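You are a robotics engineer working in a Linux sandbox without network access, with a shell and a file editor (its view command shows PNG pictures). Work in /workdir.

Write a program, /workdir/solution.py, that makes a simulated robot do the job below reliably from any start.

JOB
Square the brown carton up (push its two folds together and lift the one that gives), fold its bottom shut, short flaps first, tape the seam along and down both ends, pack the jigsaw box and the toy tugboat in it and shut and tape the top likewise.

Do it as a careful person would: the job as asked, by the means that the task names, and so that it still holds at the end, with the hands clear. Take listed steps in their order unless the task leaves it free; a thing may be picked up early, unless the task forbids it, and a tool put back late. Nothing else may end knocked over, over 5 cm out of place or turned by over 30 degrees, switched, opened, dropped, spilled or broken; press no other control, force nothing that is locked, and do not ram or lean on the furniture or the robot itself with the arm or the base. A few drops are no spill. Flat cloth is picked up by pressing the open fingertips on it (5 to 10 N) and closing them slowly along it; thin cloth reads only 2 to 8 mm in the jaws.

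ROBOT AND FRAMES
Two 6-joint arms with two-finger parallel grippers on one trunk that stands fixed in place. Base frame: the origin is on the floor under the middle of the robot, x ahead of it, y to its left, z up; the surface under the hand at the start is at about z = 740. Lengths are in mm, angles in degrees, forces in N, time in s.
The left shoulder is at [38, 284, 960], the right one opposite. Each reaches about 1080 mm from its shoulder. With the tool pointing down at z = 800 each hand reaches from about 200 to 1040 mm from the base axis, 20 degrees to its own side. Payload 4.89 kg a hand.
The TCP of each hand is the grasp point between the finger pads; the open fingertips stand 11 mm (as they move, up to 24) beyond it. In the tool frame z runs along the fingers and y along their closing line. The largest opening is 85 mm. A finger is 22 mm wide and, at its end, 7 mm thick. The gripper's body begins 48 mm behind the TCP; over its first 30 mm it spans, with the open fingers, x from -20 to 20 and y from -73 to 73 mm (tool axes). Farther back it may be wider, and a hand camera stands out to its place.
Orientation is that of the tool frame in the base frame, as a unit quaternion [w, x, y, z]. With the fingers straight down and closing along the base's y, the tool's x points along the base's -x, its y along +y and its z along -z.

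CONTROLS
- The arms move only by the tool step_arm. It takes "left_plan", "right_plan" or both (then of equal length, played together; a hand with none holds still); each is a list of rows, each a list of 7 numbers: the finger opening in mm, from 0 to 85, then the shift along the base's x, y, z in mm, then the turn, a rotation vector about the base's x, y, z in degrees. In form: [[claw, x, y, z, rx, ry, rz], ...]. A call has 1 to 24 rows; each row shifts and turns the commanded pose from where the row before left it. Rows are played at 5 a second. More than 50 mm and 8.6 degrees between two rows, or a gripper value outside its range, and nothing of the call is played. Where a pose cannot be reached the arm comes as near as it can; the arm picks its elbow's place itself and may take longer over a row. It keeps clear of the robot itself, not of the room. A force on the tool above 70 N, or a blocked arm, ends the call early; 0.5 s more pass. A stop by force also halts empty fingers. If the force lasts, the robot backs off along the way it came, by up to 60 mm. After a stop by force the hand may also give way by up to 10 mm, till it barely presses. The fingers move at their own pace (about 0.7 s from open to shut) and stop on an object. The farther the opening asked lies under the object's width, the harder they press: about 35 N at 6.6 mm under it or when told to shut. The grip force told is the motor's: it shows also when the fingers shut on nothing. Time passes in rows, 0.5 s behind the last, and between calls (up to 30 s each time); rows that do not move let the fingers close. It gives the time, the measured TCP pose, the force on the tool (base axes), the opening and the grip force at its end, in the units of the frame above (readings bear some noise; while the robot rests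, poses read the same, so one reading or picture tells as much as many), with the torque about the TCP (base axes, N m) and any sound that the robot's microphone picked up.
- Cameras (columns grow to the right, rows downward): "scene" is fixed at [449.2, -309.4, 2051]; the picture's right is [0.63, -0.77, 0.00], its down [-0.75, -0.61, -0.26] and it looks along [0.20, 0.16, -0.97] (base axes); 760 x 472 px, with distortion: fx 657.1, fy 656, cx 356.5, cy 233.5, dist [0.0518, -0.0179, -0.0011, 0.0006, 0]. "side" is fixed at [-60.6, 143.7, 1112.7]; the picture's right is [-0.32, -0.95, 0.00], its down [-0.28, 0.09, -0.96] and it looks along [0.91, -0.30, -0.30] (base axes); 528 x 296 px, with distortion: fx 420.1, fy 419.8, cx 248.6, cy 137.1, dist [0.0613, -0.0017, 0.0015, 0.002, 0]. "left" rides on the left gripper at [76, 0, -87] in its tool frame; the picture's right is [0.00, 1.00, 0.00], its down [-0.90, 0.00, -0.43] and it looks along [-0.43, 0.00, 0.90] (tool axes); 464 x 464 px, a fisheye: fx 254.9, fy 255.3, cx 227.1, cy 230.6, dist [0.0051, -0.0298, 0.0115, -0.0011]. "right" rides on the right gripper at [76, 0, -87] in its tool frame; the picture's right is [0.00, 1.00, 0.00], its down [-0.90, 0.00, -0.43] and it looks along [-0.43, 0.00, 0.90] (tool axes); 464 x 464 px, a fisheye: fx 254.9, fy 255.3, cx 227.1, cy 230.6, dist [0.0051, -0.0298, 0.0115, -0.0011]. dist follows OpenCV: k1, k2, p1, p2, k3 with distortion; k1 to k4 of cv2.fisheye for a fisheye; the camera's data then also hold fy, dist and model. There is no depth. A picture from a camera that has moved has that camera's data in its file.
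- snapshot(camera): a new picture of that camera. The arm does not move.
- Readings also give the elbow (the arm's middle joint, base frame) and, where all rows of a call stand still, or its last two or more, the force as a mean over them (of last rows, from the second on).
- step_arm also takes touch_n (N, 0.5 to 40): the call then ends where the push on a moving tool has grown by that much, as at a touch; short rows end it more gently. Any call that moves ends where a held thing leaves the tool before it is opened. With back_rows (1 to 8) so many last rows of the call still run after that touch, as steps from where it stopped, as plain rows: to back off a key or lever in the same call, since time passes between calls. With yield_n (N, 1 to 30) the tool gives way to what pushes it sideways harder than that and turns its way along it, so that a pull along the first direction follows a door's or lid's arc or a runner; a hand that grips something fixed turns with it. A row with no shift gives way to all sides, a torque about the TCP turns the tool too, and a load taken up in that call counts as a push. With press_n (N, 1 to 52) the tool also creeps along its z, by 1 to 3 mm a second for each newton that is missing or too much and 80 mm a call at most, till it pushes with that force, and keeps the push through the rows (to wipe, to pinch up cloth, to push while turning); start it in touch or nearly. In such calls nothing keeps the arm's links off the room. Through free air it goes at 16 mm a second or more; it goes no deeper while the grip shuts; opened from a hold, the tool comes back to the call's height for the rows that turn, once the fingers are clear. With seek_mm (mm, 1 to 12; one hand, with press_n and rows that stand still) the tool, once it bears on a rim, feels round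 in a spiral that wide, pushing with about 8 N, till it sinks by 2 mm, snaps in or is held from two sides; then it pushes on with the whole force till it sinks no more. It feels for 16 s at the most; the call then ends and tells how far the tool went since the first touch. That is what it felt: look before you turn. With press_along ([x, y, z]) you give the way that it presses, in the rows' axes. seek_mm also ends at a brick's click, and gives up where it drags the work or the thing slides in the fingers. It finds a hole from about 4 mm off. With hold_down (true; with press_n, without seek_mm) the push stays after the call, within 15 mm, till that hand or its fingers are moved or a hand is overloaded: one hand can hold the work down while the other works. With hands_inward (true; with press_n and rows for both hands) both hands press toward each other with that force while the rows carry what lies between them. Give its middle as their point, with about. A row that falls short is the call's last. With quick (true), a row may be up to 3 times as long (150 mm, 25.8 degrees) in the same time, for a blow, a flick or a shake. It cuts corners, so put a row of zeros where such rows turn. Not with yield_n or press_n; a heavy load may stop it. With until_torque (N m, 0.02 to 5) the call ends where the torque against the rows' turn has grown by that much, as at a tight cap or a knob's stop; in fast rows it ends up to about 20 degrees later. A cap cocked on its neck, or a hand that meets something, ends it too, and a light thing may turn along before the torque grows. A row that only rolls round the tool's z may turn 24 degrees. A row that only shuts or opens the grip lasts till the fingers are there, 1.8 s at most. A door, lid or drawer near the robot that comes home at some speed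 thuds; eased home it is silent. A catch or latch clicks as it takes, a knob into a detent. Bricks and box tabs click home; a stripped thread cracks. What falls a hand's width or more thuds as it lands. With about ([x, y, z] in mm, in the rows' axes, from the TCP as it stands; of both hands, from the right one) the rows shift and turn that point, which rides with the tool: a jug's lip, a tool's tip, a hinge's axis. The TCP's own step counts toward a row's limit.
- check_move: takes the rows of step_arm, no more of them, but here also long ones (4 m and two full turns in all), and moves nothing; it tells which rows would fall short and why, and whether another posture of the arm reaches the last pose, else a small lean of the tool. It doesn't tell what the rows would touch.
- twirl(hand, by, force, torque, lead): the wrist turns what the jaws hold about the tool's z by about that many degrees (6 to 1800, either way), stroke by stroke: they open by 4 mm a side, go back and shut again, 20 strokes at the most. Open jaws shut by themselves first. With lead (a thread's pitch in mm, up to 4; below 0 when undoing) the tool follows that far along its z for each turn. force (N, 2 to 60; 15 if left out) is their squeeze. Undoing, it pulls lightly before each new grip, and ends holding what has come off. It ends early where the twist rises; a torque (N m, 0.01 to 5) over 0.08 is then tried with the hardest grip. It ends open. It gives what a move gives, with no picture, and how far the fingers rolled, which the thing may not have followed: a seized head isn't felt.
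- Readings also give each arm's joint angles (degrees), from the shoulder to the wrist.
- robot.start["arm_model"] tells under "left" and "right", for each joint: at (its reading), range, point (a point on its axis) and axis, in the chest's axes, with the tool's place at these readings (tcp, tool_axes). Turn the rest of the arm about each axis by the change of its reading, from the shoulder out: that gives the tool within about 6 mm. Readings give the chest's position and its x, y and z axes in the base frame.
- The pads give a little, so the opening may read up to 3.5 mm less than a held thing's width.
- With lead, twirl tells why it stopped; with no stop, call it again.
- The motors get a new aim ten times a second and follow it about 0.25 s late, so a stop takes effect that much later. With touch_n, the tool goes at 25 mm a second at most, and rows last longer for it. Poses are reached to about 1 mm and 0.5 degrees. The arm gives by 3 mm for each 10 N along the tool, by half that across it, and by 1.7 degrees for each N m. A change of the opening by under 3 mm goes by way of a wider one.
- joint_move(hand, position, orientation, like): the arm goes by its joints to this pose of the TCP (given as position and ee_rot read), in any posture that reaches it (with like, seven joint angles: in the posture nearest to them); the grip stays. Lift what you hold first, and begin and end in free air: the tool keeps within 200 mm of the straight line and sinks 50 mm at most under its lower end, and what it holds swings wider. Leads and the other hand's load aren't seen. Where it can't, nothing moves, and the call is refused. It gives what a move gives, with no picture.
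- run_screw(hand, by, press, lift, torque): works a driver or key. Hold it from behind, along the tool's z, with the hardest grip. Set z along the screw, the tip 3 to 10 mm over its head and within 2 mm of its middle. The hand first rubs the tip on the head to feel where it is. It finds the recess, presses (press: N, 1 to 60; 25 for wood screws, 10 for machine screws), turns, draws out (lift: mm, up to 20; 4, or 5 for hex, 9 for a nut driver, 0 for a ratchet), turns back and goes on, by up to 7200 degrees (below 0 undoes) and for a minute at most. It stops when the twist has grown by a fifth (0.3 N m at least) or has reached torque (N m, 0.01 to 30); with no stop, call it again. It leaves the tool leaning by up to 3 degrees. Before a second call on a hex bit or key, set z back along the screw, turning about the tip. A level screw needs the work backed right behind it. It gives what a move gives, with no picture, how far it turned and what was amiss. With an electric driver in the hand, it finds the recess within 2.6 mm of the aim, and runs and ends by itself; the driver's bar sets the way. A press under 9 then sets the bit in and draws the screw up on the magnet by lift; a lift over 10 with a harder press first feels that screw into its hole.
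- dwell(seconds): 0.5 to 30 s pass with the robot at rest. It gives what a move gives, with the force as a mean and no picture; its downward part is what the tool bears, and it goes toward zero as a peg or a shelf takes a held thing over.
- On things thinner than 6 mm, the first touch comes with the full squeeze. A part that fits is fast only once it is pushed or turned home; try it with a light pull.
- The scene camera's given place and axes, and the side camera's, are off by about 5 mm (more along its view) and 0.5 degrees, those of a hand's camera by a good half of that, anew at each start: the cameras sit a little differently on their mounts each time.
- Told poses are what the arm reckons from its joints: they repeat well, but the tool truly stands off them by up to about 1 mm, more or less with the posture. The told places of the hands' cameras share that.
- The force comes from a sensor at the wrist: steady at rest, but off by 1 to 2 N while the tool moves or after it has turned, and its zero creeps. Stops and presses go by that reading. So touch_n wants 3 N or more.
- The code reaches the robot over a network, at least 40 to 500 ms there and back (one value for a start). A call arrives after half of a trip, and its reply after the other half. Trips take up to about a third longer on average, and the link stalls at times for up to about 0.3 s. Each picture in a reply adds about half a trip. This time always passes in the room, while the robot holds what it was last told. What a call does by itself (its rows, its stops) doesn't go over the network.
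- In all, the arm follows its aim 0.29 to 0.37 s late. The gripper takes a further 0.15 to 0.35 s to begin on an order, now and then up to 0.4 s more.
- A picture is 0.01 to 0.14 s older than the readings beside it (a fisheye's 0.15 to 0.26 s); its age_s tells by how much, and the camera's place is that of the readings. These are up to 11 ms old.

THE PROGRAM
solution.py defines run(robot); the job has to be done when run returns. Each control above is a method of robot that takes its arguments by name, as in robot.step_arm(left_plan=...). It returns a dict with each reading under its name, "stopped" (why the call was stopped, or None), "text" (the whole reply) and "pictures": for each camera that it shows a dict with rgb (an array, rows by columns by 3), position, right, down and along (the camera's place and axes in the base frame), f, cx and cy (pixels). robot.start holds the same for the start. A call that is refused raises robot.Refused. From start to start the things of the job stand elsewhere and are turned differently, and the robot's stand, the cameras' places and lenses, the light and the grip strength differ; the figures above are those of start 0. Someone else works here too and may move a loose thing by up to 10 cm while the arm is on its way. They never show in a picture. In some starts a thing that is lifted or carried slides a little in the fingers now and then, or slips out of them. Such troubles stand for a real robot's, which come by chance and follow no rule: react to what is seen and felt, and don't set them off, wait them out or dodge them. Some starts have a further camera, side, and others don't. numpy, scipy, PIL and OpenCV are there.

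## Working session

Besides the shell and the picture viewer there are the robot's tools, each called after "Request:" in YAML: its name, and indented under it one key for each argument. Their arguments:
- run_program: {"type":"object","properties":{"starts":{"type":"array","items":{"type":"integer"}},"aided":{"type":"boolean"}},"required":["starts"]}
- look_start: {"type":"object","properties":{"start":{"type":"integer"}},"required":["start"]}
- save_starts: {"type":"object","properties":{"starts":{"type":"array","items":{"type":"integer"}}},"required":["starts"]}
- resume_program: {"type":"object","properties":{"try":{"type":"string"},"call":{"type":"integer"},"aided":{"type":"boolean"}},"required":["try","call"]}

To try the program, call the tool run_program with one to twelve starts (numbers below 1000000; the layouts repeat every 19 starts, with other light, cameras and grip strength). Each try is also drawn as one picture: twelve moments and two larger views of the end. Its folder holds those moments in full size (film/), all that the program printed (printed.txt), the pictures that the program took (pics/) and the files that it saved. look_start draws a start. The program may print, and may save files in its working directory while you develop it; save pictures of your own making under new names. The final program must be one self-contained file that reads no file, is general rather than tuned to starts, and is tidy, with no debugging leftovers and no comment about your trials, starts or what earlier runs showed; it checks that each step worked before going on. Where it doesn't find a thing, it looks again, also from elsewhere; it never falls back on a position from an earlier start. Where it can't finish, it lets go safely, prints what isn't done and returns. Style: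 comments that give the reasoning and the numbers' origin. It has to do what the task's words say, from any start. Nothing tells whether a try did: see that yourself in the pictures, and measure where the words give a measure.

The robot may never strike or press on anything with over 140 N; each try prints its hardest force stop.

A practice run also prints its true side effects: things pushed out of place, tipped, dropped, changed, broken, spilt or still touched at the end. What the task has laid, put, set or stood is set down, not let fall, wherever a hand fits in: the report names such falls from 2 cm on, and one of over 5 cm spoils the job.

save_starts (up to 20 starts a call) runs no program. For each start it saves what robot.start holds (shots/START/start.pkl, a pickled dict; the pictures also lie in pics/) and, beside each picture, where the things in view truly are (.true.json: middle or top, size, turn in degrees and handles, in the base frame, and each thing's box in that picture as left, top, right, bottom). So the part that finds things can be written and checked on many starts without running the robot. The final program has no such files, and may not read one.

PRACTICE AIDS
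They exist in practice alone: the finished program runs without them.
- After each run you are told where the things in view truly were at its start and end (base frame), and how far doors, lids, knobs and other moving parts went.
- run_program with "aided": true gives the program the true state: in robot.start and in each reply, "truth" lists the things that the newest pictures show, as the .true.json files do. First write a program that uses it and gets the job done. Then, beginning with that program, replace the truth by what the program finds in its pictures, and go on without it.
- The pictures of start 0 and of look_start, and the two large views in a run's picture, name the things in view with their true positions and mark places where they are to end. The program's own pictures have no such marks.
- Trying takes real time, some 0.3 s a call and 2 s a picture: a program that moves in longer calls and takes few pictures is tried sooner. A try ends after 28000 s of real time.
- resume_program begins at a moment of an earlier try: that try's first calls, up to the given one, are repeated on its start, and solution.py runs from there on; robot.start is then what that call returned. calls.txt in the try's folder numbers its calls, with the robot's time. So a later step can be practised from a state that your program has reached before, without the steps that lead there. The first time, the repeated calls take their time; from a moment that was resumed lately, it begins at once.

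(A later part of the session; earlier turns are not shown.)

```bash
cd /workdir; cat src/p1_geom.py; cat src/p2_vision.py
```

```text
"""Square up a flat carton, shut and tape its bottom, pack two toys, shut and tape its top.

Lengths are in mm, angles in degrees, forces in N, all in the robot's base frame. The sizes of the
carton, the toys, the tape gun and the leaflet are those of the things themselves; where they lie
is always taken from the cameras.
"""
import re
from collections import namedtuple
from itertools import product

import cv2
import numpy as np
from scipy.spatial.transform import Rotation

UP = np.array([0.0, 0.0, 1.0])
TABLE = 740.0
HANDS = ('left', 'right')
OTHER = {'left': 'right', 'right': 'left'}


class Failed(Exception):
    """A step could not be done; the message says which."""


# ---------------------------------------------------------------- geometry

def sind(deg):
    return np.sin(np.radians(deg))


def cosd(deg):
    return np.cos(np.radians(deg))


def wrap(deg, period=360):
    return (deg + period / 2) % period - period / 2


def norm(v):
    return float(np.sqrt(np.dot(v, v)))


def unit(v):
    return np.asarray(v, float) / norm(v)


def cross(a, b):
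    """Same as np.cross for two vectors, but many times faster, which the planner needs."""
    return np.array([a[1] * b[2] - a[2] * b[1], a[2] * b[0] - a[0] * b[2], a[0] * b[1] - a[1] * b[0]])


def heading(deg):
    return np.array([cosd(deg), sind(deg), 0.0])


def rot(axis, deg):
    x, y, z = unit(axis)
    k = np.array([[0, -z, y], [z, 0, -x], [-y, x, 0]])
    return np.eye(3) + sind(deg) * k + (1 - cosd(deg)) * k @ k


def frame(z, x):
    """Axes (as columns) with the given z and an x as near as can be to the given one."""
    z = unit(z)
    x = unit(x - z * (x @ z))
    return np.array([x, cross(z, x), z]).T


class Place(namedtuple('Place', 'x y yaw')):
    """Where a thing is on the table. Its own axes are u (along yaw), v (to the left of u) and up."""

    @property
    def u(self):
        return heading(self.yaw)

    @property
    def v(self):
        return heading(self.yaw + 90)

    def at(self, u=0.0, v=0.0, z=TABLE):
        return np.array([self.x, self.y, z]) + u * self.u + v * self.v

    def points(self, local):
        """Base coordinates of points given as (u, v, height over the table)."""
        return self.at() + np.asarray(local, float) @ rot(UP, self.yaw).T

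    def moved(self, u=0.0, v=0.0, turn=0.0):
        return Place(*self.at(u, v)[:2], self.yaw + turn)

    def distance(self, other):
        return norm(self.at() - other.at())


class Aim(namedtuple('Aim', 'p R gap')):
    """A pose of the TCP with a finger opening."""

    def plus(self, shift):
        return self._replace(p=self.p + shift)

    def back(self, mm):
        return self.plus(-mm * self.R[:, 2])

    def opened(self, gap):
        return self._replace(gap=gap)


def cuboid(u, v, z):
    """Corners of a block that spans the three given ranges."""
    return np.array(list(product(u, v, z)), float)


def both(half):
    return -half, half


# ---------------------------------------------------------------- the arms

# Link lengths as robot.start["arm_model"] gives them. The joints are, in order: base, shoulder,
# elbow and the wrist's pitch, yaw and roll. The elbow is kept under 155, beyond which the wrist
# meets its own upper arm, and the wrist's yaw away from 0 and 180, where the wrist locks.
UPPER_ARM, FOREARM, WRIST_TO_TCP = 425.0, 392.0, 242.0
JOINT_MIN = np.array([-170, -95, 2, -66, 10, -175])
JOINT_MAX = np.array([170, 112, 157, 273, 170, 175])
HAND_CAMERA = np.array([76.0, 0.0, -87.0])
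FINGER_HALF_WIDTH = 10.5


def tip_reach(gap):
    """How far the fingertips stand beyond the TCP; they move forward as they close."""
    return np.interp(gap, [0, 25, 60, 85], [24, 22, 18.5, 11])


def arm_base(hand):
    side = 1 if hand == 'right' else -1
    return side, np.array([60.0, -420.0 * side, 960.0])


def forward(hand, q):
    """TCP position, tool axes and the arm's joints (shoulder to wrist centre) for joint angles q."""
    side, base = arm_base(hand)
    out, left = heading(side * q[0]), heading(side * q[0] + 90)
    inward = side * left
    pitch = q[1] + q[2] - q[3]
    upper = UPPER_ARM * (out * sind(q[1]) + UP * cosd(q[1]))
    elbow = base + 7 * inward + upper
    wrist1 = elbow + FOREARM * (out * sind(q[1] + q[2]) + UP * cosd(q[1] + q[2]))
    wrist2 = wrist1 + 127 * inward
    link = out * cosd(pitch) - UP * sind(pitch)
    z = inward * cosd(q[4]) - cross(link, left) * sind(q[4])
    x = -link * cosd(q[5]) + side * cross(link, z) * sind(q[5])
    wrist = wrist2 + 100 * link
    shoulder = base + 138 * inward
    chain = np.array([shoulder, shoulder + upper, elbow, wrist1, wrist2, wrist])
    return wrist + WRIST_TO_TCP * z, np.array([x, cross(z, x), z]).T, chain


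def inverse(hand, aim):
    """Joint angles for a pose, in the elbow-up posture that the arms start in; None if too far."""
    side, base = arm_base(hand)
    x, z = aim.R[:, 0], aim.R[:, 2]
    d = aim.p - WRIST_TO_TCP * z - base
    radius = np.hypot(d[0], d[1])
    if radius < 140:
        return None
    swing = np.degrees(np.arctan2(d[1], d[0]) - side * np.arcsin(134 / radius))
    out, left = heading(swing), heading(swing + 90)
    link = unit(cross(z, left) + 1e-9)
    far, high = (d - 100 * link) @ out, (d - 100 * link)[2]
    bend = (far ** 2 + high ** 2 - UPPER_ARM ** 2 - FOREARM ** 2) / (2 * UPPER_ARM * FOREARM)
    if abs(bend) > 1:
        return None
    elbow = np.degrees(np.arccos(bend))
    shoulder = np.degrees(np.arctan2(far, high)
                          - np.arctan2(FOREARM * sind(elbow), UPPER_ARM + FOREARM * bend))
    pitch = np.degrees(np.arctan2(-link[2], link @ out))
    return np.array([side * swing, shoulder, elbow, wrap(shoulder + elbow - pitch - 104) + 104,
                     np.degrees(np.arccos(np.clip(side * z @ left, -1, 1))),
                     np.degrees(np.arctan2(side * x @ cross(link, z), -x @ link))])


def joint_room(q):
    """How far the joints are from their ends and the arm from full stretch, as a length."""
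    span = np.sqrt(UPPER_ARM ** 2 + FOREARM ** 2 + 2 * UPPER_ARM * FOREARM * cosd(q[2]))
    return min(3 * np.minimum(q - JOINT_MIN, JOINT_MAX - q).min(), 1.5 * (UPPER_ARM + FOREARM - span - 3))


# The arm as a row of balls: (place along the chain of joints, radius) ...
ARM_BALLS = np.array([(0, 62), (.2, 56), (.4, 56), (.6, 56), (.8, 56), (1, 60), (2, 60), (2.2, 46),
                      (2.4, 44), (2.6, 44), (2.8, 44), (3, 48), (3.5, 44), (4, 46), (4.5, 44), (5, 46)])
ARM_WEIGHTS = np.maximum(0, 1 - np.abs(ARM_BALLS[:, :1] - np.arange(6)))
# ... and the hand likewise (tool x, y, z, radius): its body, its camera and its knuckles.
HAND_BALLS = np.array([(0, 0, -200, 48), (0, 0, -160, 50), (0, 0, -122, 50), (50, 0, -104, 22),
                       (75, 0, -94, 22), (0, -52, -64, 21), (0, 0, -66, 22), (0, 52, -64, 21)], float)
UPPER, LOWER, OUTER = slice(0, 5), slice(7, None), slice(13, None)
FIRST_FINGER = len(ARM_BALLS) + len(HAND_BALLS)
NO_LOAD = np.zeros((0, 4))


def balls(hand, q, gap, load=NO_LOAD):
    """The arm as balls (x, y, z, radius), ending with the fingers and with what they carry."""
    p, R, chain = forward(hand, q)
    fingers = [(0, s * (gap / 2 + out), z, r) for s in (-1, 1)
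               for out, z, r in ((4, tip_reach(gap) - 8, 9), (8, -8, 12), (17, -32, 14))]
    tool = np.vstack([HAND_BALLS, fingers, load])
    return np.vstack([np.column_stack([ARM_WEIGHTS @ chain, ARM_BALLS[:, 1]]),
                      np.column_stack([p + tool[:, :3] @ R.T, tool[:, 3]])])


def apart(a, b):
    """The least distance between two sets of balls."""
    d = a[:, None, :3] - b[None, :, :3]
    return (np.sqrt((d * d).sum(2)) - a[:, None, 3] - b[None, :, 3]).min()


class Room:
    """What stands on the table, as upright blocks, and the table's edges."""

    def __init__(self):
        self.blocks = {}
        self.edges = []     # (inward normal, offset): normal . point - offset is > 0 on the table

    def put(self, name, place, *blocks):
        """Enter a thing; each block is a set of corners in the thing's own frame."""
        self.blocks[name] = [(place.points((b.min(0) + b.max(0)) / 2), rot(UP, place.yaw), np.ptp(b, axis=0) / 2)
                             for b in blocks]

    def remove(self, name):
        self.blocks.pop(name, None)

    def gap(self, points, radii=0.0, ignore=()):
        """The least distance from these points (or balls) to any thing."""
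        least = 1e3
        for name, blocks in self.blocks.items():
            if name not in ignore:
                for centre, axes, half in blocks:
                    d = np.maximum(np.abs((points - centre) @ axes) - half, 0)
                    least = min(least, (np.sqrt((d * d).sum(1)) - radii).min())
        return least

    def inside(self, points):
        """How far the outermost of these points is inside the table's edges."""
        return min([(points @ normal - offset).min() for normal, offset in self.edges], default=1e3)

    def clearance(self, arm, ignore=(), at_work=False):
        """An arm's distance to the table, the things, its own upper arm and the robot's column.

        At work the fingers and their load are meant to come down to the table.
        """
        lower = arm[LOWER]
        high = arm[LOWER.start:FIRST_FINGER] if at_work else lower
        return min((high[:, 2] - high[:, 3]).min() - TABLE,
                   self.gap(lower[:, :3], lower[:, 3], ignore),
                   apart(arm[OUTER], arm[UPPER]),
                   (np.hypot(lower[:, 0], lower[:, 1]) - lower[:, 3]).min() - 45)

    def margin(self, steps, ignore=('carton',), loads=None, floor=-1e3):
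        """The least room, of any kind, along a list of steps ({hand: Aim}); under 0 it can't be done.

        Gives up as soon as the result is known to be under floor.
        """
        least, joints, arms = 1e3, {}, {}
        for step in steps:
            for hand, aim in step.items():
                q = inverse(hand, aim)
                if q is None or abs(q[5] - joints.get(hand, q)[5]) > 150:     # the roll can't wrap round
                    return -1e3
                joints[hand] = q
                arms[hand] = balls(hand, q, aim.gap, (loads or {}).get(hand, NO_LOAD))
                least = min(least, joint_room(q), self.clearance(arms[hand], ignore, at_work=True))
            if len(arms) == 2:
                # The arms' places are known far better than the things', so less room will do here.
                least = min(least, 3 * (apart(arms['left'], arms['right']) + 5))
            if least < floor:
                break
        return least

    def best(self, options, steps_of, enough=25, floor=-1e3, **kw):
        """(margin, option) for the first option with enough room, else for the one with the most."""
        top = (floor, None)
        for option in options:
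            margin = self.margin(steps_of(option), floor=top[0], **kw)
            if margin > top[0]:
                top = (margin, option)
            if margin >= enough:
                break
        return top


# ---------------------------------------------------------------- seeing

def ramp(value, low, high):
    return np.clip((value - low) / (high - low), 0, 1)


class View:
    """One picture, with its camera and with masks of the colours that matter.

    Colours are told by the logarithms of red over green and of green over blue, less those of the
    grey table. That takes out shadows, exposure and each camera's colour cast. In these terms the
    card is (0.12, 0.26) and the wooden floor (0.28, 0.12); tape, toys and gun are far stronger.
    """

    def __init__(self, picture, arms=()):
        self.eye = np.array(picture['position'], float)
        self.axes = np.array([picture[k] for k in ('right', 'down', 'along')], float)
        self.focal = np.array([picture['f'], picture.get('fy', picture['f'])])
        self.centre = np.array([picture['cx'], picture['cy']])
        self.fisheye = picture.get('model') == 'fisheye'
        self.dist = np.array(picture.get('dist', [0.0] * 5), float)
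        rgb = cv2.GaussianBlur(np.asarray(picture['rgb'], np.float32), (0, 0), 0.7) + 3
        self.light = np.log(rgb.mean(2))
        chroma = np.log(rgb[..., :2] / rgb[..., 1:])
        self.red, self.yellow = np.moveaxis(chroma - self._grey(chroma[rgb.min(2) > 60]), 2, 0)
        # Nothing is known where it is black (fingers, the fisheye's rim) or behind an arm.
        hidden = (rgb.max(2) < 34).astype(np.uint8)
        for ball in (ball for arm in arms for ball in arm):
            away = norm(ball[:3] - self.eye)
            if away > 1.5 * ball[3] and (ball[:3] - self.eye) @ self.axes[2] > 0.3 * away:
                middle = tuple(int(c) for c in np.clip(self.project(ball[:3]), -5000, 5000))
                cv2.circle(hidden, middle, int(self.focal[0] * np.arcsin(ball[3] / away) * 1.25), 1, -1)
        self.known = cv2.dilate(hidden, np.ones((3, 3), np.uint8)) == 0
        self.masks = {}

    @staticmethod
    def _grey(chroma):
        """The commonest of the nearly neutral colours."""
        pale = chroma[::5][((chroma[::5] > -0.1) & (chroma[::5] < 0.27)).all(1)]
        if len(pale) < 100:
            return np.float32([0.09, 0.09])
        grey = np.median(pale, 0)
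        for _ in range(6):
            near = np.linalg.norm(pale - grey, axis=1) < 0.07
            if near.any():
                grey = pale[near].mean(0)
        return grey

    def mask(self, colour):
        """1 where the picture has this colour, 0 where not, NaN where it can't tell."""
        if colour not in self.masks:
            r, y = self.red, self.yellow
            if colour == 'card':        # with tape on it or not; the sum is 0 for both table and floor
                m = ramp(y - 0.45 * r, 0.04, 0.16) * ramp(r, -0.12, -0.04)
            elif colour == 'tape':
                m = ramp(y, 0.45, 0.65) * ramp(r, 0.2, 0.3)
            elif colour == 'red':
                m = ramp(r - 0.5 * y, 0.45, 0.75)
            elif colour == 'green':
                m = self._filled(ramp(-r, 0.12, 0.4) * ramp(y, 0.0, 0.15))
            elif colour == 'blue':
                m = self._filled(ramp(-y, 0.12, 0.35) * ramp(-r, 0.05, 0.2))
            elif colour == 'floor':
                m = ramp(r - 0.46 * y, 0.07, 0.17) * ramp(-r, -0.7, -0.5) * ramp(-y, -0.35, -0.25)
            else:                       # white: paper is about 1.4 times as bright as the table
                m = 2.5 * self.light * np.ones_like(r) - 3 * np.abs(y) - 3 * np.abs(r)
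            self.masks[colour] = np.where(self.known, m, np.nan).astype(np.float32)
        return self.masks[colour]

    def _filled(self, m):
        """Print, glare and the boat's cabin are holes in a toy's colour: fill each patch's hull."""
        solid = cv2.morphologyEx(((m > 0.5) & self.known).astype(np.uint8), cv2.MORPH_CLOSE, np.ones((5, 5), np.uint8))
        for contour in cv2.findContours(solid, cv2.RETR_EXTERNAL, cv2.CHAIN_APPROX_SIMPLE)[0]:
            cv2.fillConvexPoly(solid, cv2.convexHull(contour), 1)
        return np.maximum(m, cv2.erode(solid, np.ones((3, 3), np.uint8)))

    def project(self, points):
        d = (points - self.eye) @ self.axes.T
        flat, depth, k = d[..., :2], d[..., 2:], self.dist
        if self.fisheye:
            r = np.linalg.norm(flat, axis=-1, keepdims=True) + 1e-9
            t = np.minimum(np.arctan2(r, depth), 1.45)
            s = t * t
            flat = flat / r * t * (1 + s * (k[0] + s * (k[1] + s * (k[2] + s * k[3]))))
        else:
            flat = np.clip(flat / np.maximum(depth, 1e-3), -1.2, 1.2)
            s = (flat * flat).sum(-1, keepdims=True)
            skew = np.array([k[3], k[2]])
            flat = flat * (1 + s * (k[0] + s * (k[1] + s * k[4])) + 2 * (flat @ skew)[..., None]) + s * skew
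        return flat * self.focal + self.centre

    def sample(self, colour, points):
        """The colour's mask at the places where these points (a 2-D array of them) show."""
        pixels = self.project(points).astype(np.float32)
        return cv2.remap(self.mask(colour), pixels, None, cv2.INTER_LINEAR, borderValue=np.nan)


# The table top within the arms' reach, as a grid with cells of GRID mm.
GRID = 5.0
GRID_POINTS = np.stack(np.meshgrid(np.arange(150, 1400, GRID), np.arange(-900, 800, GRID), [TABLE],
                                   indexing='ij'), -1)[:, :, 0]

# A thing's looks: convex parts (corners as u, v, height) of one colour, and its period in yaw.
Shape = namedtuple('Shape', 'parts colour period')
Sighting = namedtuple('Sighting', 'place match seen')


def outline(shape, place, eye):
    """Points along the shape's outline as seen from eye, and the way out at each, in its own frame."""
    eye = (eye - place.at()) @ rot(UP, place.yaw)
    points, normals = [], []
    spacing = max(np.ptp(part, axis=0).max() for part in shape.parts) / 26
    for part in shape.parts:
        sight = part.mean(0) - eye
        d = (part - eye) @ frame(sight, np.array([0.83, 0.55, 0.09]))
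        flat = (d[:, :2] / np.maximum(d[:, 2:], 1) * norm(sight)).astype(np.float32)
        ring = cv2.convexHull(flat, returnPoints=False)[:, 0]
        for i, j in zip(ring, np.roll(ring, -1)):
            count = int(round(norm(flat[j] - flat[i]) / spacing))
            normal = unit(cross(part[j] - part[i], part[i] - eye))
            normal *= -np.sign(normal @ sight)
            for t in (np.arange(count) + 0.5) / max(count, 1):
                points.append(part[i] + t * (part[j] - part[i]))
                normals.append(normal)
    return np.array(points), np.array(normals)


def contrast(views, shape, place, trials, widths):
    """For each trial (x, y, yaw) near place: how much more of the colour lies just inside the
    outline than just outside, and what share of the outline can be seen at all."""
    score, seen = np.zeros(len(trials)), np.zeros(len(trials))
    c, s = cosd(trials[:, 2:]), sind(trials[:, 2:])
    for view in views:
        points, normals = outline(shape, place, view.eye)
        for width in widths:
            local = np.vstack([points - width * normals, points + width * normals])
            world = np.stack([trials[:, :1] + c * local[:, 0] - s * local[:, 1],
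                              trials[:, 1:2] + s * local[:, 0] + c * local[:, 1],
                              TABLE + local[:, 2] + 0 * c], -1)
            inner, outer = np.split(view.sample(shape.colour, world), 2, axis=1)
            step = np.clip(inner - outer, -1, 1)
            score += np.nan_to_num(step).mean(1)
            seen += np.isfinite(step).mean(1)
    return score / (len(views) * len(widths)), seen / (len(views) * len(widths))


def refine(views, shape, place, width=12.0):
    """Fit the outline ever more finely, starting about width mm off."""
    arm = max(np.linalg.norm(part[:, :2], axis=1).max() for part in shape.parts) * 0.7
    moves = np.array(list(product((0, -1, 1, -2, 2), repeat=3)), float) * [1, 1, np.degrees(1 / arm)]
    pixel = min(norm(view.eye - place.at()) / view.focal[0] for view in views)
    for size in width * 0.6 ** np.arange(7):
        trials = np.array(place) + moves * size / 2
        reach = max(size, 2.5 * pixel, 3.0)
        place = Place(*trials[contrast(views, shape, place, trials, (reach / 3, reach * 2 / 3, reach))[0].argmax()])
    score, seen = contrast(views, shape, place, np.array([place]), (max(2 * pixel, 3.0),))
    return Sighting(place, score[0] / max(seen[0], 0.4), seen[0])


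def search(views, shape, seeds, yaws, spread):
    """The best sighting within spread mm of any seed (x, y), at any of these yaws."""
    step = min(14.0, np.ptp(shape.parts[0], axis=0).max() / 10)
    shifts = np.array(list(product(np.arange(-spread, spread + 1, step), repeat=2)))
    found = []
    for seed, yaw in product(seeds, yaws):
        trials = np.column_stack([seed + shifts, np.full(len(shifts), yaw)])
        score = contrast(views, shape, Place(*seed, yaw), trials, (step,))[0]
        found.append((score.max(), Place(*trials[score.argmax()])))
    fits = [refine(views, shape, place, step) for _, place in sorted(found, reverse=True)[:5]]
    return max(fits, key=lambda fit: fit.match * min(fit.seen, 0.8), default=None)


def patches(view, shape, limit=4):
    """Middles (x, y) of those patches of the shape's colour whose size is nearest to the shape's."""
    part = shape.parts[0]
    grid = GRID_POINTS + UP * part[:, 2].max() * 0.8
    solid = (np.nan_to_num(view.sample(shape.colour, grid)) > 0.5).astype(np.uint8)
    _, _, stats, middles = cv2.connectedComponentsWithStats(solid)
    size = np.log(stats[1:, cv2.CC_STAT_AREA] * GRID ** 2 / cv2.contourArea(cv2.convexHull(np.float32(part[:, :2]))))
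    return [GRID_POINTS[0, 0, :2] + GRID * middles[1 + i][::-1]
            for i in np.argsort(np.abs(size))[:limit] if -1.6 < size[i] < 1.6]


def table_edges(view, known_spot):
    """The long straight borders between table and floor, as (inward normal, offset)."""
    floor = cv2.GaussianBlur(view.sample('floor', GRID_POINTS), (5, 5), 1.0)
    slope = np.stack(np.gradient(floor), -1)
    steep = np.nan_to_num(np.linalg.norm(slope, axis=-1)) > 0.12
    points, slope = GRID_POINTS[steep], slope[steep]
    lines = []
    for angle in range(360):
        inward = heading(angle)
        drop = -slope @ inward[:2]
        drop *= drop > cosd(25) * np.linalg.norm(slope, axis=1)
        depth = (known_spot - points) @ inward
        # Summed over a strip, the drop of the floor's mask is the length of the border within it.
        lengths = np.convolve(np.bincount(np.clip(depth / GRID, 0, 199).astype(int), drop * GRID, 200)[:160], np.ones(4), 'same')
        lines.append((lengths.max(), angle, known_spot @ inward - lengths.argmax() * GRID))
    edges = []
    for length, angle, offset in sorted(lines, reverse=True):
        if length > 130 and all(heading(angle) @ normal < cosd(70) for normal, _ in edges):
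            edges.append((heading(angle), offset))
    return edges


# ---------------------------------------------------------------- the things

# The carton, measured between the middles of its 3.5 mm board. It lies flat as two layers; the
# lower one has the front wall at its left. u runs from the left fold to the right one.
HALF_LONG, HALF_WIDE, BOARD = 112.0, 77.0, 3.5
HALF_WALL, FLAP = 56.5, 75.0
HALF_TUBE = HALF_WALL + FLAP
LONG_HINGES, SHORT_HINGES = 220.0, 150.0    # between the walls' hinge lines, inside the board
LONG_FLAP_HALF = 106.0
FLAT_CARTON = Shape([cuboid(both(186), both(HALF_TUBE), (0, 10))], 'card', 180)
SLOT_U = -35.0      # the slots between the upper layer's flaps


def lying_tube(angle):
    """The opened carton on its front wall (whose middle is its place), the walls at this angle."""
    low = cuboid(both(HALF_LONG + 1), both(HALF_TUBE), (0,))
    high = low + [SHORT_HINGES * cosd(angle), 0, SHORT_HINGES * sind(angle) + 2 * BOARD]
    return Shape([np.vstack([low, high])], 'card', 360)


def standing_box(hinge, long=90, short=90):
    """The squared carton; its upper flaps hinge at z = hinge and stand at these angles (90 is shut)."""
    top = hinge - TABLE
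    return Shape([np.vstack([
        cuboid(both(HALF_LONG + 1.5), both(HALF_WIDE + 1.5), (0, top + 1)),
        cuboid(both(LONG_FLAP_HALF), both(HALF_WIDE + 1.5 - FLAP * sind(long)), (top + FLAP * cosd(long),)),
        cuboid(both(HALF_LONG + 1.5 - FLAP * sind(short)), both(HALF_WIDE - 5), (top - 4 + FLAP * cosd(short),))])],
        'card', 180)


JIGSAW = Shape([cuboid(both(65), both(27.5), (0, 40))], 'green', 180)
# The hull from the stern to the bow, at deck height and where it stands on the table.
HULL = np.array([(u, side * v) for u, v in ((-53, 15), (-25, 20), (8, 22.5), (32, 15), (53, 1)) for side in (-1, 1)])
TUGBOAT = Shape([np.vstack([np.column_stack([HULL, np.full(len(HULL), 22.0)]),
                            np.column_stack([HULL * [0.85, 0.8], np.zeros(len(HULL))])])], 'blue', 360)

# The gun lies on its side, u toward its nose. Red are the hub of its roll and its handle.
GUN_MIDDLE = 29.0                               # height of its middle plane
GUN_HUB = np.array([36.5, 7.0, 0.0])            # from here on: about that plane
GUN_ROLLER = np.array([141.5, -50.5, 0.0])
GUN = Shape([np.array([GUN_HUB + 34 * heading(a) + UP * 2 * GUN_MIDDLE for a in range(0, 360, 20)]),
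             cuboid((-153, -28), (-28, -6), (GUN_MIDDLE - 14, GUN_MIDDLE + 14))], 'red', 360)
GUN_BLOCKS = (cuboid((-20, 95), (-50, 63), (0, 58)), cuboid((95, 155), (-64, -10), (0, 58)),
              cuboid((-154, -20), (-30, -4), (0, 46)))

# The leaflet is a board that leans back from its foot (its place) over a plate.
LEAFLET = Shape([np.array([(u, v, z) for u in both(210) for v, z in ((0, 0), (96, 265))], float)], 'white', 360)
LEAFLET_BLOCKS = [cuboid(both(210), (32 * k, 195), (0, 89 * (k + 1))) for k in range(3)]
BEHIND_LEAFLET = cuboid(both(1500), (280, 400), (0, 1200))      # kept clear, for the room's wall
```

```bash
cd /workdir; cat src/p3_poses.py
```

```text
# ---------------------------------------------------------------- the hands' poses for each step
# A step is {hand: Aim}. These functions only describe poses, so that the planner can test the very
# poses that are run later.

GIVE = 0.35         # mm by which a fingertip yields sideways for each newton
SQUEEZE_GAP = 60    # two fingertips this far apart keep a fold or a wall from turning
FOLD_GAP = 25
# Heights of the long flaps' hinges: the carton stands first on its open top flaps, then on its bottom.
BOTTOM_UP, UPRIGHT = TABLE + 187, TABLE + 113
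SHORT_HINGE_DROP = 4.0      # the short flaps hinge lower, so that the long ones shut over them
HOVER = 120.0               # from this high over its work a hand's camera sees all of it


def leaning(out, lean):
    """Fingers down, with the back of the hand and its camera leaning toward out."""
    return frame(-UP * cosd(lean) - out * sind(lean), out)


def touching(point, R, gap, edge=-1):
    """The pose that puts an edge of the fingertips (-1: the one away from the camera) at point."""
    return Aim(point - R @ [edge * FINGER_HALF_WIDTH, 0, tip_reach(gap)], R, gap)


def mirrored(left_side, make):
    """Both hands doing the same from opposite sides, so that the light carton isn't pushed away."""
    return {'left': make(left_side), 'right': make(-left_side)}


def shifted(step, shift):
    return {hand: aim.plus(shift) for hand, aim in step.items()}


# Squaring. Seen from its open end the carton is a four-bar loop: front is the place of its front
# wall, opening the angle between that wall and the left one, tilt the right wall's slope.

def fold_span(opening):
    return np.sqrt(LONG_HINGES ** 2 + SHORT_HINGES ** 2 + 2 * LONG_HINGES * SHORT_HINGES * cosd(opening))


def level_tilt(opening):
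    """The tilt that keeps the two folds about level, with the carton on one edge like a diamond."""
    level = np.degrees(np.arctan2(LONG_HINGES * sind(opening), SHORT_HINGES + LONG_HINGES * cosd(opening)))
    return level - max(0, opening - 90) / 5


def on_folds(front, opening, tilt, force=None, leans=(9, 18)):
    """Fingertips against the two folds, pressing with force.

    By default that is what the creases need to give (0.65 N m), but 36 N at most while they lie in line.
    """
    if force is None:
        lever = LONG_HINGES * SHORT_HINGES * sind(opening) / fold_span(opening) - BOARD
        force = min(36, 650 / max(lever, 1))
    hinge, u = front.at(LONG_HINGES / 2, 0, TABLE + BOARD), front.u
    left = hinge + LONG_HINGES * (sind(opening - tilt) * UP - cosd(opening - tilt) * u)
    right = hinge + SHORT_HINGES * (sind(tilt) * UP + cosd(tilt) * u)
    press = unit(right - left) * force * GIVE
    # The more leaning right hand is also pushed up by the load, by a quarter as much.
    return {'left': touching(left + press, leaning(-u, leans[0]), SQUEEZE_GAP),
            'right': touching(right - press - UP * force * GIVE / 4, leaning(u, leans[1]), SQUEEZE_GAP)}


def beside_folds(front, away, height):
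    flat = on_folds(front, 2, 0, 0, (9, 12))
    return {'left': flat['left'].plus(UP * (height - 8) - front.u * away),
            'right': flat['right'].plus(UP * height + front.u * away)}


OVERBEND = 126      # the creases spring back by half; they stop dead at 135
LANDED = 75         # about where they come to rest, lying


def landing(front):
    """From the diamond, roll the carton onto its front wall while the creases still push back."""
    steps = [on_folds(front, a, level_tilt(a), 2) for a in (110, 100, 92)]
    return steps + [on_folds(front, a, tilt, 2, (lean, 18))
                    for a, tilt, lean in ((87, 60, 12), (82, 65, 14), (78, 70, 16), (LANDED, LANDED - 1, 17))]


def leaving_folds(front):
    """The right hand follows its fold while the creases relax, then both go up and out."""
    left = landing(front)[-1]['left']
    right = [on_folds(front, a, a, 0)['right'].plus(front.u * (LANDED - a) * 1.2) for a in (70, 62)]
    return [{'right': right[0]}, {'right': right[1]},
            {'left': left.plus(UP * 5 - front.u * 15), 'right': right[1].plus(front.u * 10)},
            {'left': left.plus(UP * 190 - front.u * 25), 'right': right[1].plus(UP * 60 + front.u * 10)}]


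def pinching(middle, axes, angle, pitch, gap):
    """Both hands 22 mm deep on the short bottom flaps; axes are the front wall's u, v and normal."""
    u, v, normal = axes.T
    wall = cosd(angle) * u + sind(angle) * normal
    R = frame(v * cosd(pitch) - wall * sind(pitch), wall)
    return mirrored(-u, lambda out: Aim(middle + out * LONG_HINGES / 2 - v * (HALF_TUBE - 22), R, gap))


def tube_middle(front, angle):
    return front.at(z=TABLE + 2) + SHORT_HINGES / 2 * (cosd(angle) * front.u + sind(angle) * UP)


def standing_up(front, angle, spot, pitch, count=12):
    """Lift the lying carton, make it square, and swing it bottom up to just over spot."""
    axes, turn = rot(UP, front.yaw), wrap(spot.yaw - front.yaw)
    # It swings at a height where its corners (153 mm out) clear the table.
    first, last = tube_middle(front, 90) + UP * 95, spot.at(z=TABLE + 172)
    steps = [pinching(tube_middle(front, angle) + UP * 20, axes, angle, pitch, 0)]
    for k in np.linspace(0, 1, count + 1):
        swung = rot(UP, turn * k) @ rot(front.u, -90 * k) @ axes
        steps.append(pinching(first + k * (last - first), swung, 90, pitch, 0))
    return steps + [shifted(steps[-1], UP * (HALF_TUBE + 6 - 172))]


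# A crease springs back by 60 to 70 degrees, less when it has been held. The short flaps have to stay
# down within a few degrees of level, or the long ones jam on their edges.
OVERFOLD = 143
Fold = namedtuple('Fold', 'long left_side sway')


def on_flaps(box, hinge, fold, angle, outward=False):
    """Fingertips on two opposite flaps, where these stand at angle (0 is upright, 90 shut).

    The hands lean apart so as not to meet; sway leans both toward the robot, for more reach.
    """
    axis, half, radius, lean = (box.v, HALF_WIDE, 43, 25) if fold.long else (box.u, HALF_LONG, 48, 8)
    middle = box.at(z=hinge if fold.long else hinge - SHORT_HINGE_DROP)

    def make(out):
        R = leaning(out, lean - fold.sway if out[0] > 0 else lean + fold.sway / 2)
        face = (cosd(angle) * out + sind(angle) * UP) * (-1 if outward else 1)
        point = middle + out * half + radius * (cosd(angle) * UP - sind(angle) * out)
        return touching(point + face * (BOARD / 2 + FINGER_HALF_WIDTH * abs(face @ R[:, 0])), R, FOLD_GAP, 0)
    return mirrored(fold.left_side * axis, make)


def outside_flaps(box, hinge, fold):
    """Where folding begins: the long top flaps have been spread for packing, the others are upright."""
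    return on_flaps(box, hinge, fold, -44 if fold.long and hinge == UPRIGHT else -22)


def backed(step, mm):
    return {hand: aim.back(mm) for hand, aim in step.items()}


def across_seam(box, hinge):
    """The open left hand with a fingertip on each long flap, near the end where the tape finishes."""
    return touching(box.at(-85, 0, hinge + 2), leaning(-box.u, 20), 85, 1)


def beside_seam(box, hinge, swing):
    """The left hand on the flap that the gun has taped down already, out of the gun's way."""
    return touching(box.at(40, 58, hinge + 2), leaning(heading(box.yaw + 90 + swing), 30), FOLD_GAP, 1)


# The gun is held by its handle, just behind the roll, with the hand leaning 45 degrees toward the
# handle's end: that reaches farthest, and the hand's camera sees the roller.
GUN_GRIP = Aim(np.array([-50.0, -17.0, 2.0]), frame(np.array([1.0, 0, -1]), np.array([1.0, 0, 0])), 55)
GUN_BALLS = np.array([(*GUN_HUB, 58), (100, -35, 0, 26), (*GUN_ROLLER, 16), (-100, -17, 0, 18), (-138, -17, 0, 18)])
GUN_LOAD = np.column_stack([(GUN_BALLS[:, :3] - GUN_GRIP.p) @ GUN_GRIP.R, GUN_BALLS[:, 3]])
ROLLER_RADIUS = 12.0


def on_gun(gun):
    return Aim(gun.points(GUN_GRIP.p + UP * GUN_MIDDLE), rot(UP, gun.yaw) @ GUN_GRIP.R, GUN_GRIP.gap)


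def gun_axes(box, pitch):
    """The gun's axes when it is drawn along -u, its handle leaning that way by pitch."""
    nose = box.u * sind(pitch) - UP * cosd(pitch)
    return np.array([nose, cross(-box.v, nose), -box.v]).T


def holding_gun(box, roller, pitch):
    axes = gun_axes(box, pitch)
    return Aim(roller + axes @ (GUN_GRIP.p - GUN_ROLLER), axes @ GUN_GRIP.R, 0)


def rolling(box, hinge, u, height, pitch):
    """The roller's middle at u along the seam and at height over the shut flaps."""
    return holding_gun(box, box.at(u, 0, hinge + 2 + height), pitch)


END = HALF_LONG + BOARD / 2 + ROLLER_RADIUS     # u of the roller's middle on an end wall
TAIL = 50.0                                     # how far down each end the tape goes
HAND_OVER = 60.0                                # u of the roller when the left hand changes place

Clamp = namedtuple('Clamp', 'long left_side first last')


def clamping(box, middle, clamp, pitch, extra):
    """Fingertips on two opposite walls, extra mm off them, pitched about the line between them."""
    axis, half = (box.v, HALF_WIDE) if clamp.long else (box.u, HALF_LONG)
    axis = axis * clamp.left_side
    down = rot(axis, pitch) @ -UP
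    # Leaning out by 32 degrees keeps the hands' bodies off the walls and the flaps.
    return mirrored(axis, lambda out: touching(middle + out * (half + BOARD / 2 + extra),
                                               frame(down * cosd(32) - out * sind(32), out), SQUEEZE_GAP))


def tipping_heights(clamp):
    """Height of the walls' middle bottom up, on its side and upright, and while it turns."""
    side = HALF_LONG if clamp.long else HALF_WIDE
    return (TABLE + HALF_TUBE, TABLE + side + BOARD / 2, TABLE + HALF_WALL + 1,
            TABLE + np.hypot(side, HALF_TUBE) + 14)


TOY_GRIPS = {'jigsaw box': (JIGSAW, 39.0, 55.0), 'toy tugboat': (TUGBOAT, 35.0, 43.0)}   # TCP height, width
# The toys lie across the carton, side by side. The hand spans 150 mm from its back to its camera,
# as much as the carton is wide; held this far off their middle, it is centred when they are.
TOY_OFFSET, TOY_SPACING, BOX_FLOOR = 17.0, 35.0, 8.0


def on_toy(name, place, flip, tilt=0.0):
    _, height, _ = TOY_GRIPS[name]
    along = place.u * flip
    R = rot(cross(UP, along), tilt) @ frame(-UP, along)
    return Aim(place.at(z=TABLE + height) - along * TOY_OFFSET, R, 85)


def in_box(name, box, side, flip):
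    return on_toy(name, box.moved(side * TOY_SPACING, 0, 90), flip).plus(UP * BOX_FLOOR).opened(0)


def looking(target, eye, roll):
    """The pose that has the hand's camera at eye, looking at target, its picture's top toward roll.

    The camera is tipped 25.5 degrees toward the fingers, which fill the picture's bottom third, so
    the target is put 12 degrees above the middle.
    """
    sight = frame(target - eye, roll)
    R = rot(sight[:, 1], 25.5 - 12) @ sight
    return Aim(eye - R @ HAND_CAMERA, R, 85)


# ---------------------------------------------------------------- choosing where and how to work

class Planner:
    """Picks, for each step, the way of doing it that leaves the arms most room."""

    def __init__(self, room):
        self.room = room

    def squaring(self, front):
        steps = [beside_folds(front, 14, HOVER), beside_folds(front, 14, 0)]
        return self.room.margin(steps + [on_folds(front, a, level_tilt(a)) for a in (15, 70, OVERBEND)])

    def flaps(self, box, hinge, long, **kw):
        def steps(fold):
            outside = outside_flaps(box, hinge, fold)
            return [backed(outside, 65), outside, on_flaps(box, hinge, fold, 90 if long else OVERFOLD)]
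        sways = (0, 12) if long else (0, 12, 22)
        return self.room.best([Fold(long, side, sway) for sway in sways for side in (1, -1)], steps, **kw)

    def taping(self, box, hinge, **kw):
        def steps(swing):
            first, second = across_seam(box, hinge), beside_seam(box, hinge, swing)
            return [{'right': rolling(box, hinge, END + 18, -TAIL, 5)},
                    {'left': first, 'right': rolling(box, hinge, END + 18, 30, 8)},
                    {'right': rolling(box, hinge, HAND_OVER, ROLLER_RADIUS, 30)},
                    {'left': first.plus(UP * 25)}, {'left': second.plus(UP * 30)}, {'left': second},
                    {'right': rolling(box, hinge, -END, 0, 42)},
                    {'right': rolling(box, hinge, -END, -TAIL, 48)}]
        return self.room.best((0, 30, 55), steps, loads={'right': GUN_LOAD}, **kw)

    def turning_over(self, box, **kw):
        def steps(clamp):
            start, side, end, high = tipping_heights(clamp)
            return [clamping(box, box.at(z=z), clamp, pitch, extra) for z, pitch, extra in (
                (side, clamp.first, 35), (end, clamp.last, 35), (start + 130, clamp.first, 35),
                (high, 0, 0), (end + 150, clamp.last, 45))]
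        pitches = ((-45, 45), (45, -45), (-60, 30), (60, -30), (-72, 18), (72, -18))
        return self.room.best([Clamp(long, side, *pitch) for pitch in pitches
                               for long in (True, False) for side in (1, -1)], steps, **kw)

    def standing(self, front, angle, spot, **kw):
        def steps(pitch):
            grip = pinching(tube_middle(front, angle), rot(UP, front.yaw), angle, pitch, 70)
            swing = standing_up(front, angle, spot, pitch, 3)
            return [shifted(backed(grip, 70), UP * 40), backed(grip, 70), grip] + swing[1:] + [backed(swing[-1], 70)]
        return self.room.best((45, 33, 22, 55), steps, **kw)

    def footing(self, place, half_u, half_v):
        """How far a footprint is from other things, and the part that takes load from the table's edges."""
        grid = np.array(list(product(np.linspace(-1, 1, 7), repeat=2)))
        ring = place.points(np.column_stack([grid * [half_u, half_v], np.full(len(grid), 15)]))
        return min(self.room.gap(ring, ignore=('carton',)) - 10,
                   self.room.inside(place.at() + 0.82 * (ring - place.at())))

    def spot_margin(self, box, floor):
        """The least room over all the work on a carton that stands at box."""
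        tests = (lambda **kw: self.taping(box, UPRIGHT, ignore=('carton', *TOY_GRIPS), **kw),
                 lambda **kw: self.taping(box, BOTTOM_UP, **kw),
                 lambda **kw: self.flaps(box, BOTTOM_UP, False, **kw),
                 lambda **kw: self.flaps(box, BOTTOM_UP, True, **kw),
                 lambda **kw: self.flaps(box, UPRIGHT, True, **kw),
                 lambda **kw: self.turning_over(box, **kw))
        least = self.footing(box, HALF_LONG + 2, HALF_WIDE + 2)
        for test in tests:
            if least <= floor:
                break
            least = min(least, test(enough=min(least, 30), floor=floor)[0])
        return least

    def work_spots(self, around):
        """Places for the standing carton, roomiest first.

        The seam has to point roughly at the robot: the gun is drawn toward it, from nearly the right
        arm's full reach to where the elbow is folded.
        """
        spots = []
        for x, y, yaw in product(range(600, 790, 20), range(-210, 211, 35), range(-40, 21, 10)):
            box = Place(x, around.y + y, yaw)
            floor = max([0] + [margin - 12 for margin, _ in spots])
            margin = self.spot_margin(box, floor)
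            if margin > floor:
                spots.append((min(margin, 30), box))
        return sorted(spots, key=lambda spot: (-round(spot[0] / 4), spot[1].distance(around)))

    def landing_for(self, spot, front):
        """(margin, place of the front wall) to lay the opened carton down, for standing it up at spot."""
        top = (0, None)
        shifts = sorted(product(range(-200, 201, 40), repeat=2), key=lambda d: np.hypot(*d))
        for (dx, dy), yaw in product(shifts, (-70, -85, -55, -100, -40)):
            place = Place(front.x + dx, front.y + dy, yaw)
            margin = self.footing(place.moved(15), HALF_LONG + 20, HALF_TUBE)
            if margin > top[0]:
                diamond = on_folds(place, OVERBEND, level_tilt(OVERBEND))
                steps = [shifted(diamond, UP * 50), landing(place)[-1], leaving_folds(place)[-1]]
                margin = min(margin, self.room.margin(steps, floor=top[0]))
            if margin > top[0]:
                margin = min(margin, self.standing(place, LANDED, spot, floor=top[0])[0])
            if margin > top[0]:
                top = (margin, place)
            if top[0] >= 22:
                break
        return top
```

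```bash
cd /workdir; cat src/p4_arms.py
```

```text
# ---------------------------------------------------------------- moving the arms

class Slipped(Failed):
    """What a hand was holding has left it."""


# Out of the scene camera's way and high over everything on the table.
PARKED = {'left': Aim(np.array([400.0, 400.0, 1130.0]), frame(-UP, heading(180)), 85),
          'right': Aim(np.array([380.0, -560.0, 1130.0]), frame(-UP, heading(180)), 85)}


def turn_between(first, second):
    return Rotation.from_matrix(second @ first.T).as_rotvec(degrees=True)


class Arms:
    """The robot's two arms: absolute moves, collision-free travel, forces and pictures."""

    def __init__(self, robot, room):
        self.robot, self.room = robot, room
        self.reading = robot.start
        self.aims = {hand: self.pose(hand) for hand in HANDS}   # where the hands are meant to be
        self.told = dict(self.aims)                             # what the robot's next rows start from
        self.loads = {}     # for each hand that holds something, that thing as balls
        self.sounds = []
        self.random = np.random.RandomState(0)

    def pose(self, hand):
        w, x, y, z = self.reading[hand + '_ee_rot']
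        return Aim(np.array(self.reading[hand + '_position'], float), Rotation.from_quat([x, y, z, w]).as_matrix(),
                   float(np.clip(self.reading[hand + '_finger_gap'], 0, 85)))

    def force(self, hand):
        return np.array(self.reading[hand + '_wrist_force'], float)

    def joints(self, hand):
        return np.delete(np.array(self.reading[hand + '_joint angles'], float), 2)  # the third isn't there

    def balls(self, hand, q=None, gap=None):
        return balls(hand, self.joints(hand) if q is None else q, self.pose(hand).gap if gap is None else gap,
                     self.loads.get(hand, NO_LOAD))

    def _call(self, control, **arguments):
        try:
            reply = getattr(self.robot, control)(**arguments)
        except self.robot.Refused as refusal:
            raise Failed(f'the robot refused a call ({refusal})') from None
        self.sounds += re.findall(r'heard: ([^\n]*)', reply['text'])
        return reply

    def view(self, camera):
        picture = self._call('snapshot', camera=camera)['pictures'][camera]
        return View(picture, [self.balls(hand)[:FIRST_FINGER + 6] for hand in HANDS])

    def wait(self, seconds):
        self.reading = self._call('dwell', seconds=seconds)

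    def _rows(self, steps, stride):
        """Cut steps into the ends of rows, for every hand that has to move."""
        displaced = [hand for hand in HANDS if self.told[hand] is not self.aims[hand]]
        here = {hand: self.told[hand] for hand in HANDS if hand in displaced or any(hand in step for step in steps)}
        rows = []
        for step in steps:
            goal = {hand: step.get(hand, self.aims[hand]) for hand in here}
            self.aims.update(goal)
            turns = {hand: turn_between(here[hand].R, goal[hand].R) for hand in here}
            count = int(np.ceil(max(max(norm(goal[hand].p - here[hand].p) / stride, norm(turns[hand]) / 8, 1e-6)
                                    for hand in here)))
            for k in np.arange(1, count) / count:
                rows.append({hand: Aim(here[hand].p + k * (goal[hand].p - here[hand].p),
                                       Rotation.from_rotvec(k * turns[hand], degrees=True).as_matrix() @ here[hand].R,
                                       goal[hand].gap) for hand in here})
            rows.append(goal)
            here = goal
        return rows

    def move(self, *steps, stride=45.0, touch=None, settle=0):
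        """Go through the steps in straight lines, stride mm a row.

        With touch, stop where a hand meets that force, and tell whether one did. settle adds still
        rows, after which the forces read true and a picture is sharp.
        """
        rows = self._rows(steps, stride)
        rows += rows[-1:] * settle
        for _ in range(len(rows) // 24 + 6):
            if not rows:
                return False
            chunk, rows = rows[:24], rows[24:]
            plans = {}
            for hand in chunk[0]:
                ends = [self.told[hand]] + [row[hand] for row in chunk]
                plans[hand + '_plan'] = [[float(b.gap), *map(float, b.p - a.p), *map(float, turn_between(a.R, b.R))]
                                         for a, b in zip(ends, ends[1:])]
            self.reading = self._call('step_arm', **plans, **({'touch_n': touch} if touch else {}))
            self.told.update(chunk[-1])
            text = self.reading['text']
            if not self.reading['stopped'] and 'short' not in text and 'out of reach' not in text:
                continue
            # A stop makes the robot forget both hands' aims, and with them any pressing.
            for hand in HANDS if self.reading['stopped'] else chunk[0]:
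                self.told[hand] = self.pose(hand)._replace(gap=self.told[hand].gap)
            stop = re.search(r'stopped in row (\d+) \((\w+) hand\): the held thing left', text)
            if stop and stop.group(2) not in self.loads:
                # This is also told when open fingers merely stop pressing on something: go on.
                rest = chunk[int(stop.group(1)) - 1:] + rows
                rows = self._rows(rest, max(stride, 20) * 1.05)
                continue
            self.aims.update({hand: self.told[hand] for hand in HANDS if any(hand in step for step in steps)})
            if stop:
                raise Slipped(f'the {stop.group(2)} hand lost what it held')
            if touch and self.reading['stopped'] and 'touch' in text:
                return True
            raise Failed('an arm was stopped: ' + text.splitlines()[0])
        if rows:
            raise Failed('a move was stopped again and again')
        return False

    def nudge(self, shifts, **options):
        return self.move({hand: self.aims[hand].plus(shift) for hand, shift in shifts.items()}, **options)

    def set_gap(self, gap, *hands):
        self.move({hand: self.aims[hand].opened(gap) for hand in hands})

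    def tare(self):
        """The forces now. The sensors' zeros shift by up to 10 N as the hands turn."""
        self.wait(0.5)
        return {hand: self.force(hand) for hand in HANDS}

    def _room_at(self, joints, gaps, ignore):
        arms = {hand: self.balls(hand, joints[hand], gaps.get(hand)) for hand in HANDS}
        return min([self.room.clearance(arms[hand], ignore) for hand in gaps] + [apart(*arms.values()) + 10])

    @staticmethod
    def _between(waypoints):
        """Joint angles in small steps along straight lines through the waypoints."""
        for a, b in zip(waypoints, waypoints[1:]):
            # Weighted by how far each joint moves or turns the hand, so that a step fits in one row.
            count = int(max(np.abs(b[hand] - a[hand]) @ [.3, .3, .25, .13, .13, .12] for hand in HANDS)) + 1
            for k in np.arange(1, count + 1) / count:
                yield {hand: a[hand] + k * (b[hand] - a[hand]) for hand in HANDS}

    def _route(self, start, goals, ignore, tries):
        """Waypoints from the joint angles start to the goals that keep clear of everything, or None."""
        end = {**start, **{hand: inverse(hand, aim) for hand, aim in goals.items()}}
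        gaps = {hand: max(aim.gap, self.pose(hand).gap) for hand, aim in goals.items()}
        last = self._room_at(end, gaps, ignore)
        need = min(20, self._room_at(start, gaps, ignore), last) - 2

        def changed(joints, change):
            return {hand: np.clip(q + change * (hand in goals), JOINT_MIN, JOINT_MAX) for hand, q in joints.items()}
        # Leaning the upper arm back lifts the hand; after that, try detours at random.
        lift = np.array([0, -1, 0, 0, 0, 0])
        detours = [[]] + [[changed(start, lift * a), changed(end, lift * b)] for a, b in product((0, 8, 16, 30), repeat=2)][1:]
        halfway = {hand: (start[hand] + end[hand]) / 2 for hand in HANDS}
        detours += [[changed(start, lift * self.random.uniform(0, 15)),
                     changed(halfway, lift * 12 + self.random.normal(0, 18, 6)),
                     changed(end, lift * self.random.uniform(0, 15))] for _ in range(tries)]
        for detour in detours if last > -5 else []:
            waypoints = [start, *detour, end]
            if all(self._room_at(joints, gaps, ignore) >= need for joints in self._between(waypoints)):
                return waypoints
        return None

    def travel(self, goals, ignore=(), settle=1):
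        """Take the hands through free air to the goals ({hand: Aim}), together or else one by one."""
        if any(inverse(hand, aim) is None for hand, aim in goals.items()):
            raise Failed('a place is out of reach')
        orders = [[goals]]
        if len(goals) == 2:
            for first in HANDS:
                second = OTHER[first]
                orders += [[{first: goals[first]}, {second: goals[second]}],
                           [{second: PARKED[second].opened(goals[second].gap)}, {first: goals[first]}, {second: goals[second]}]]
        for tries, order in product((0, 60), sorted(orders, key=len)):
            waypoints = [{hand: self.joints(hand) for hand in HANDS}]
            for leg in order:
                route = self._route(waypoints[-1], leg, ignore, tries)
                if route is None:
                    break
                waypoints += route[1:]
            else:
                steps = [{hand: Aim(*forward(hand, joints[hand])[:2], aim.gap) for hand, aim in goals.items()}
                         for joints in self._between(waypoints)]
                self.move(*steps[:-1], goals, stride=48, settle=settle)
                return
        raise Failed('found no free way for the arms')

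    def park(self, *hands):
        self.travel({hand: PARKED[hand].opened(0 if hand in self.loads else 85) for hand in hands or HANDS})
```

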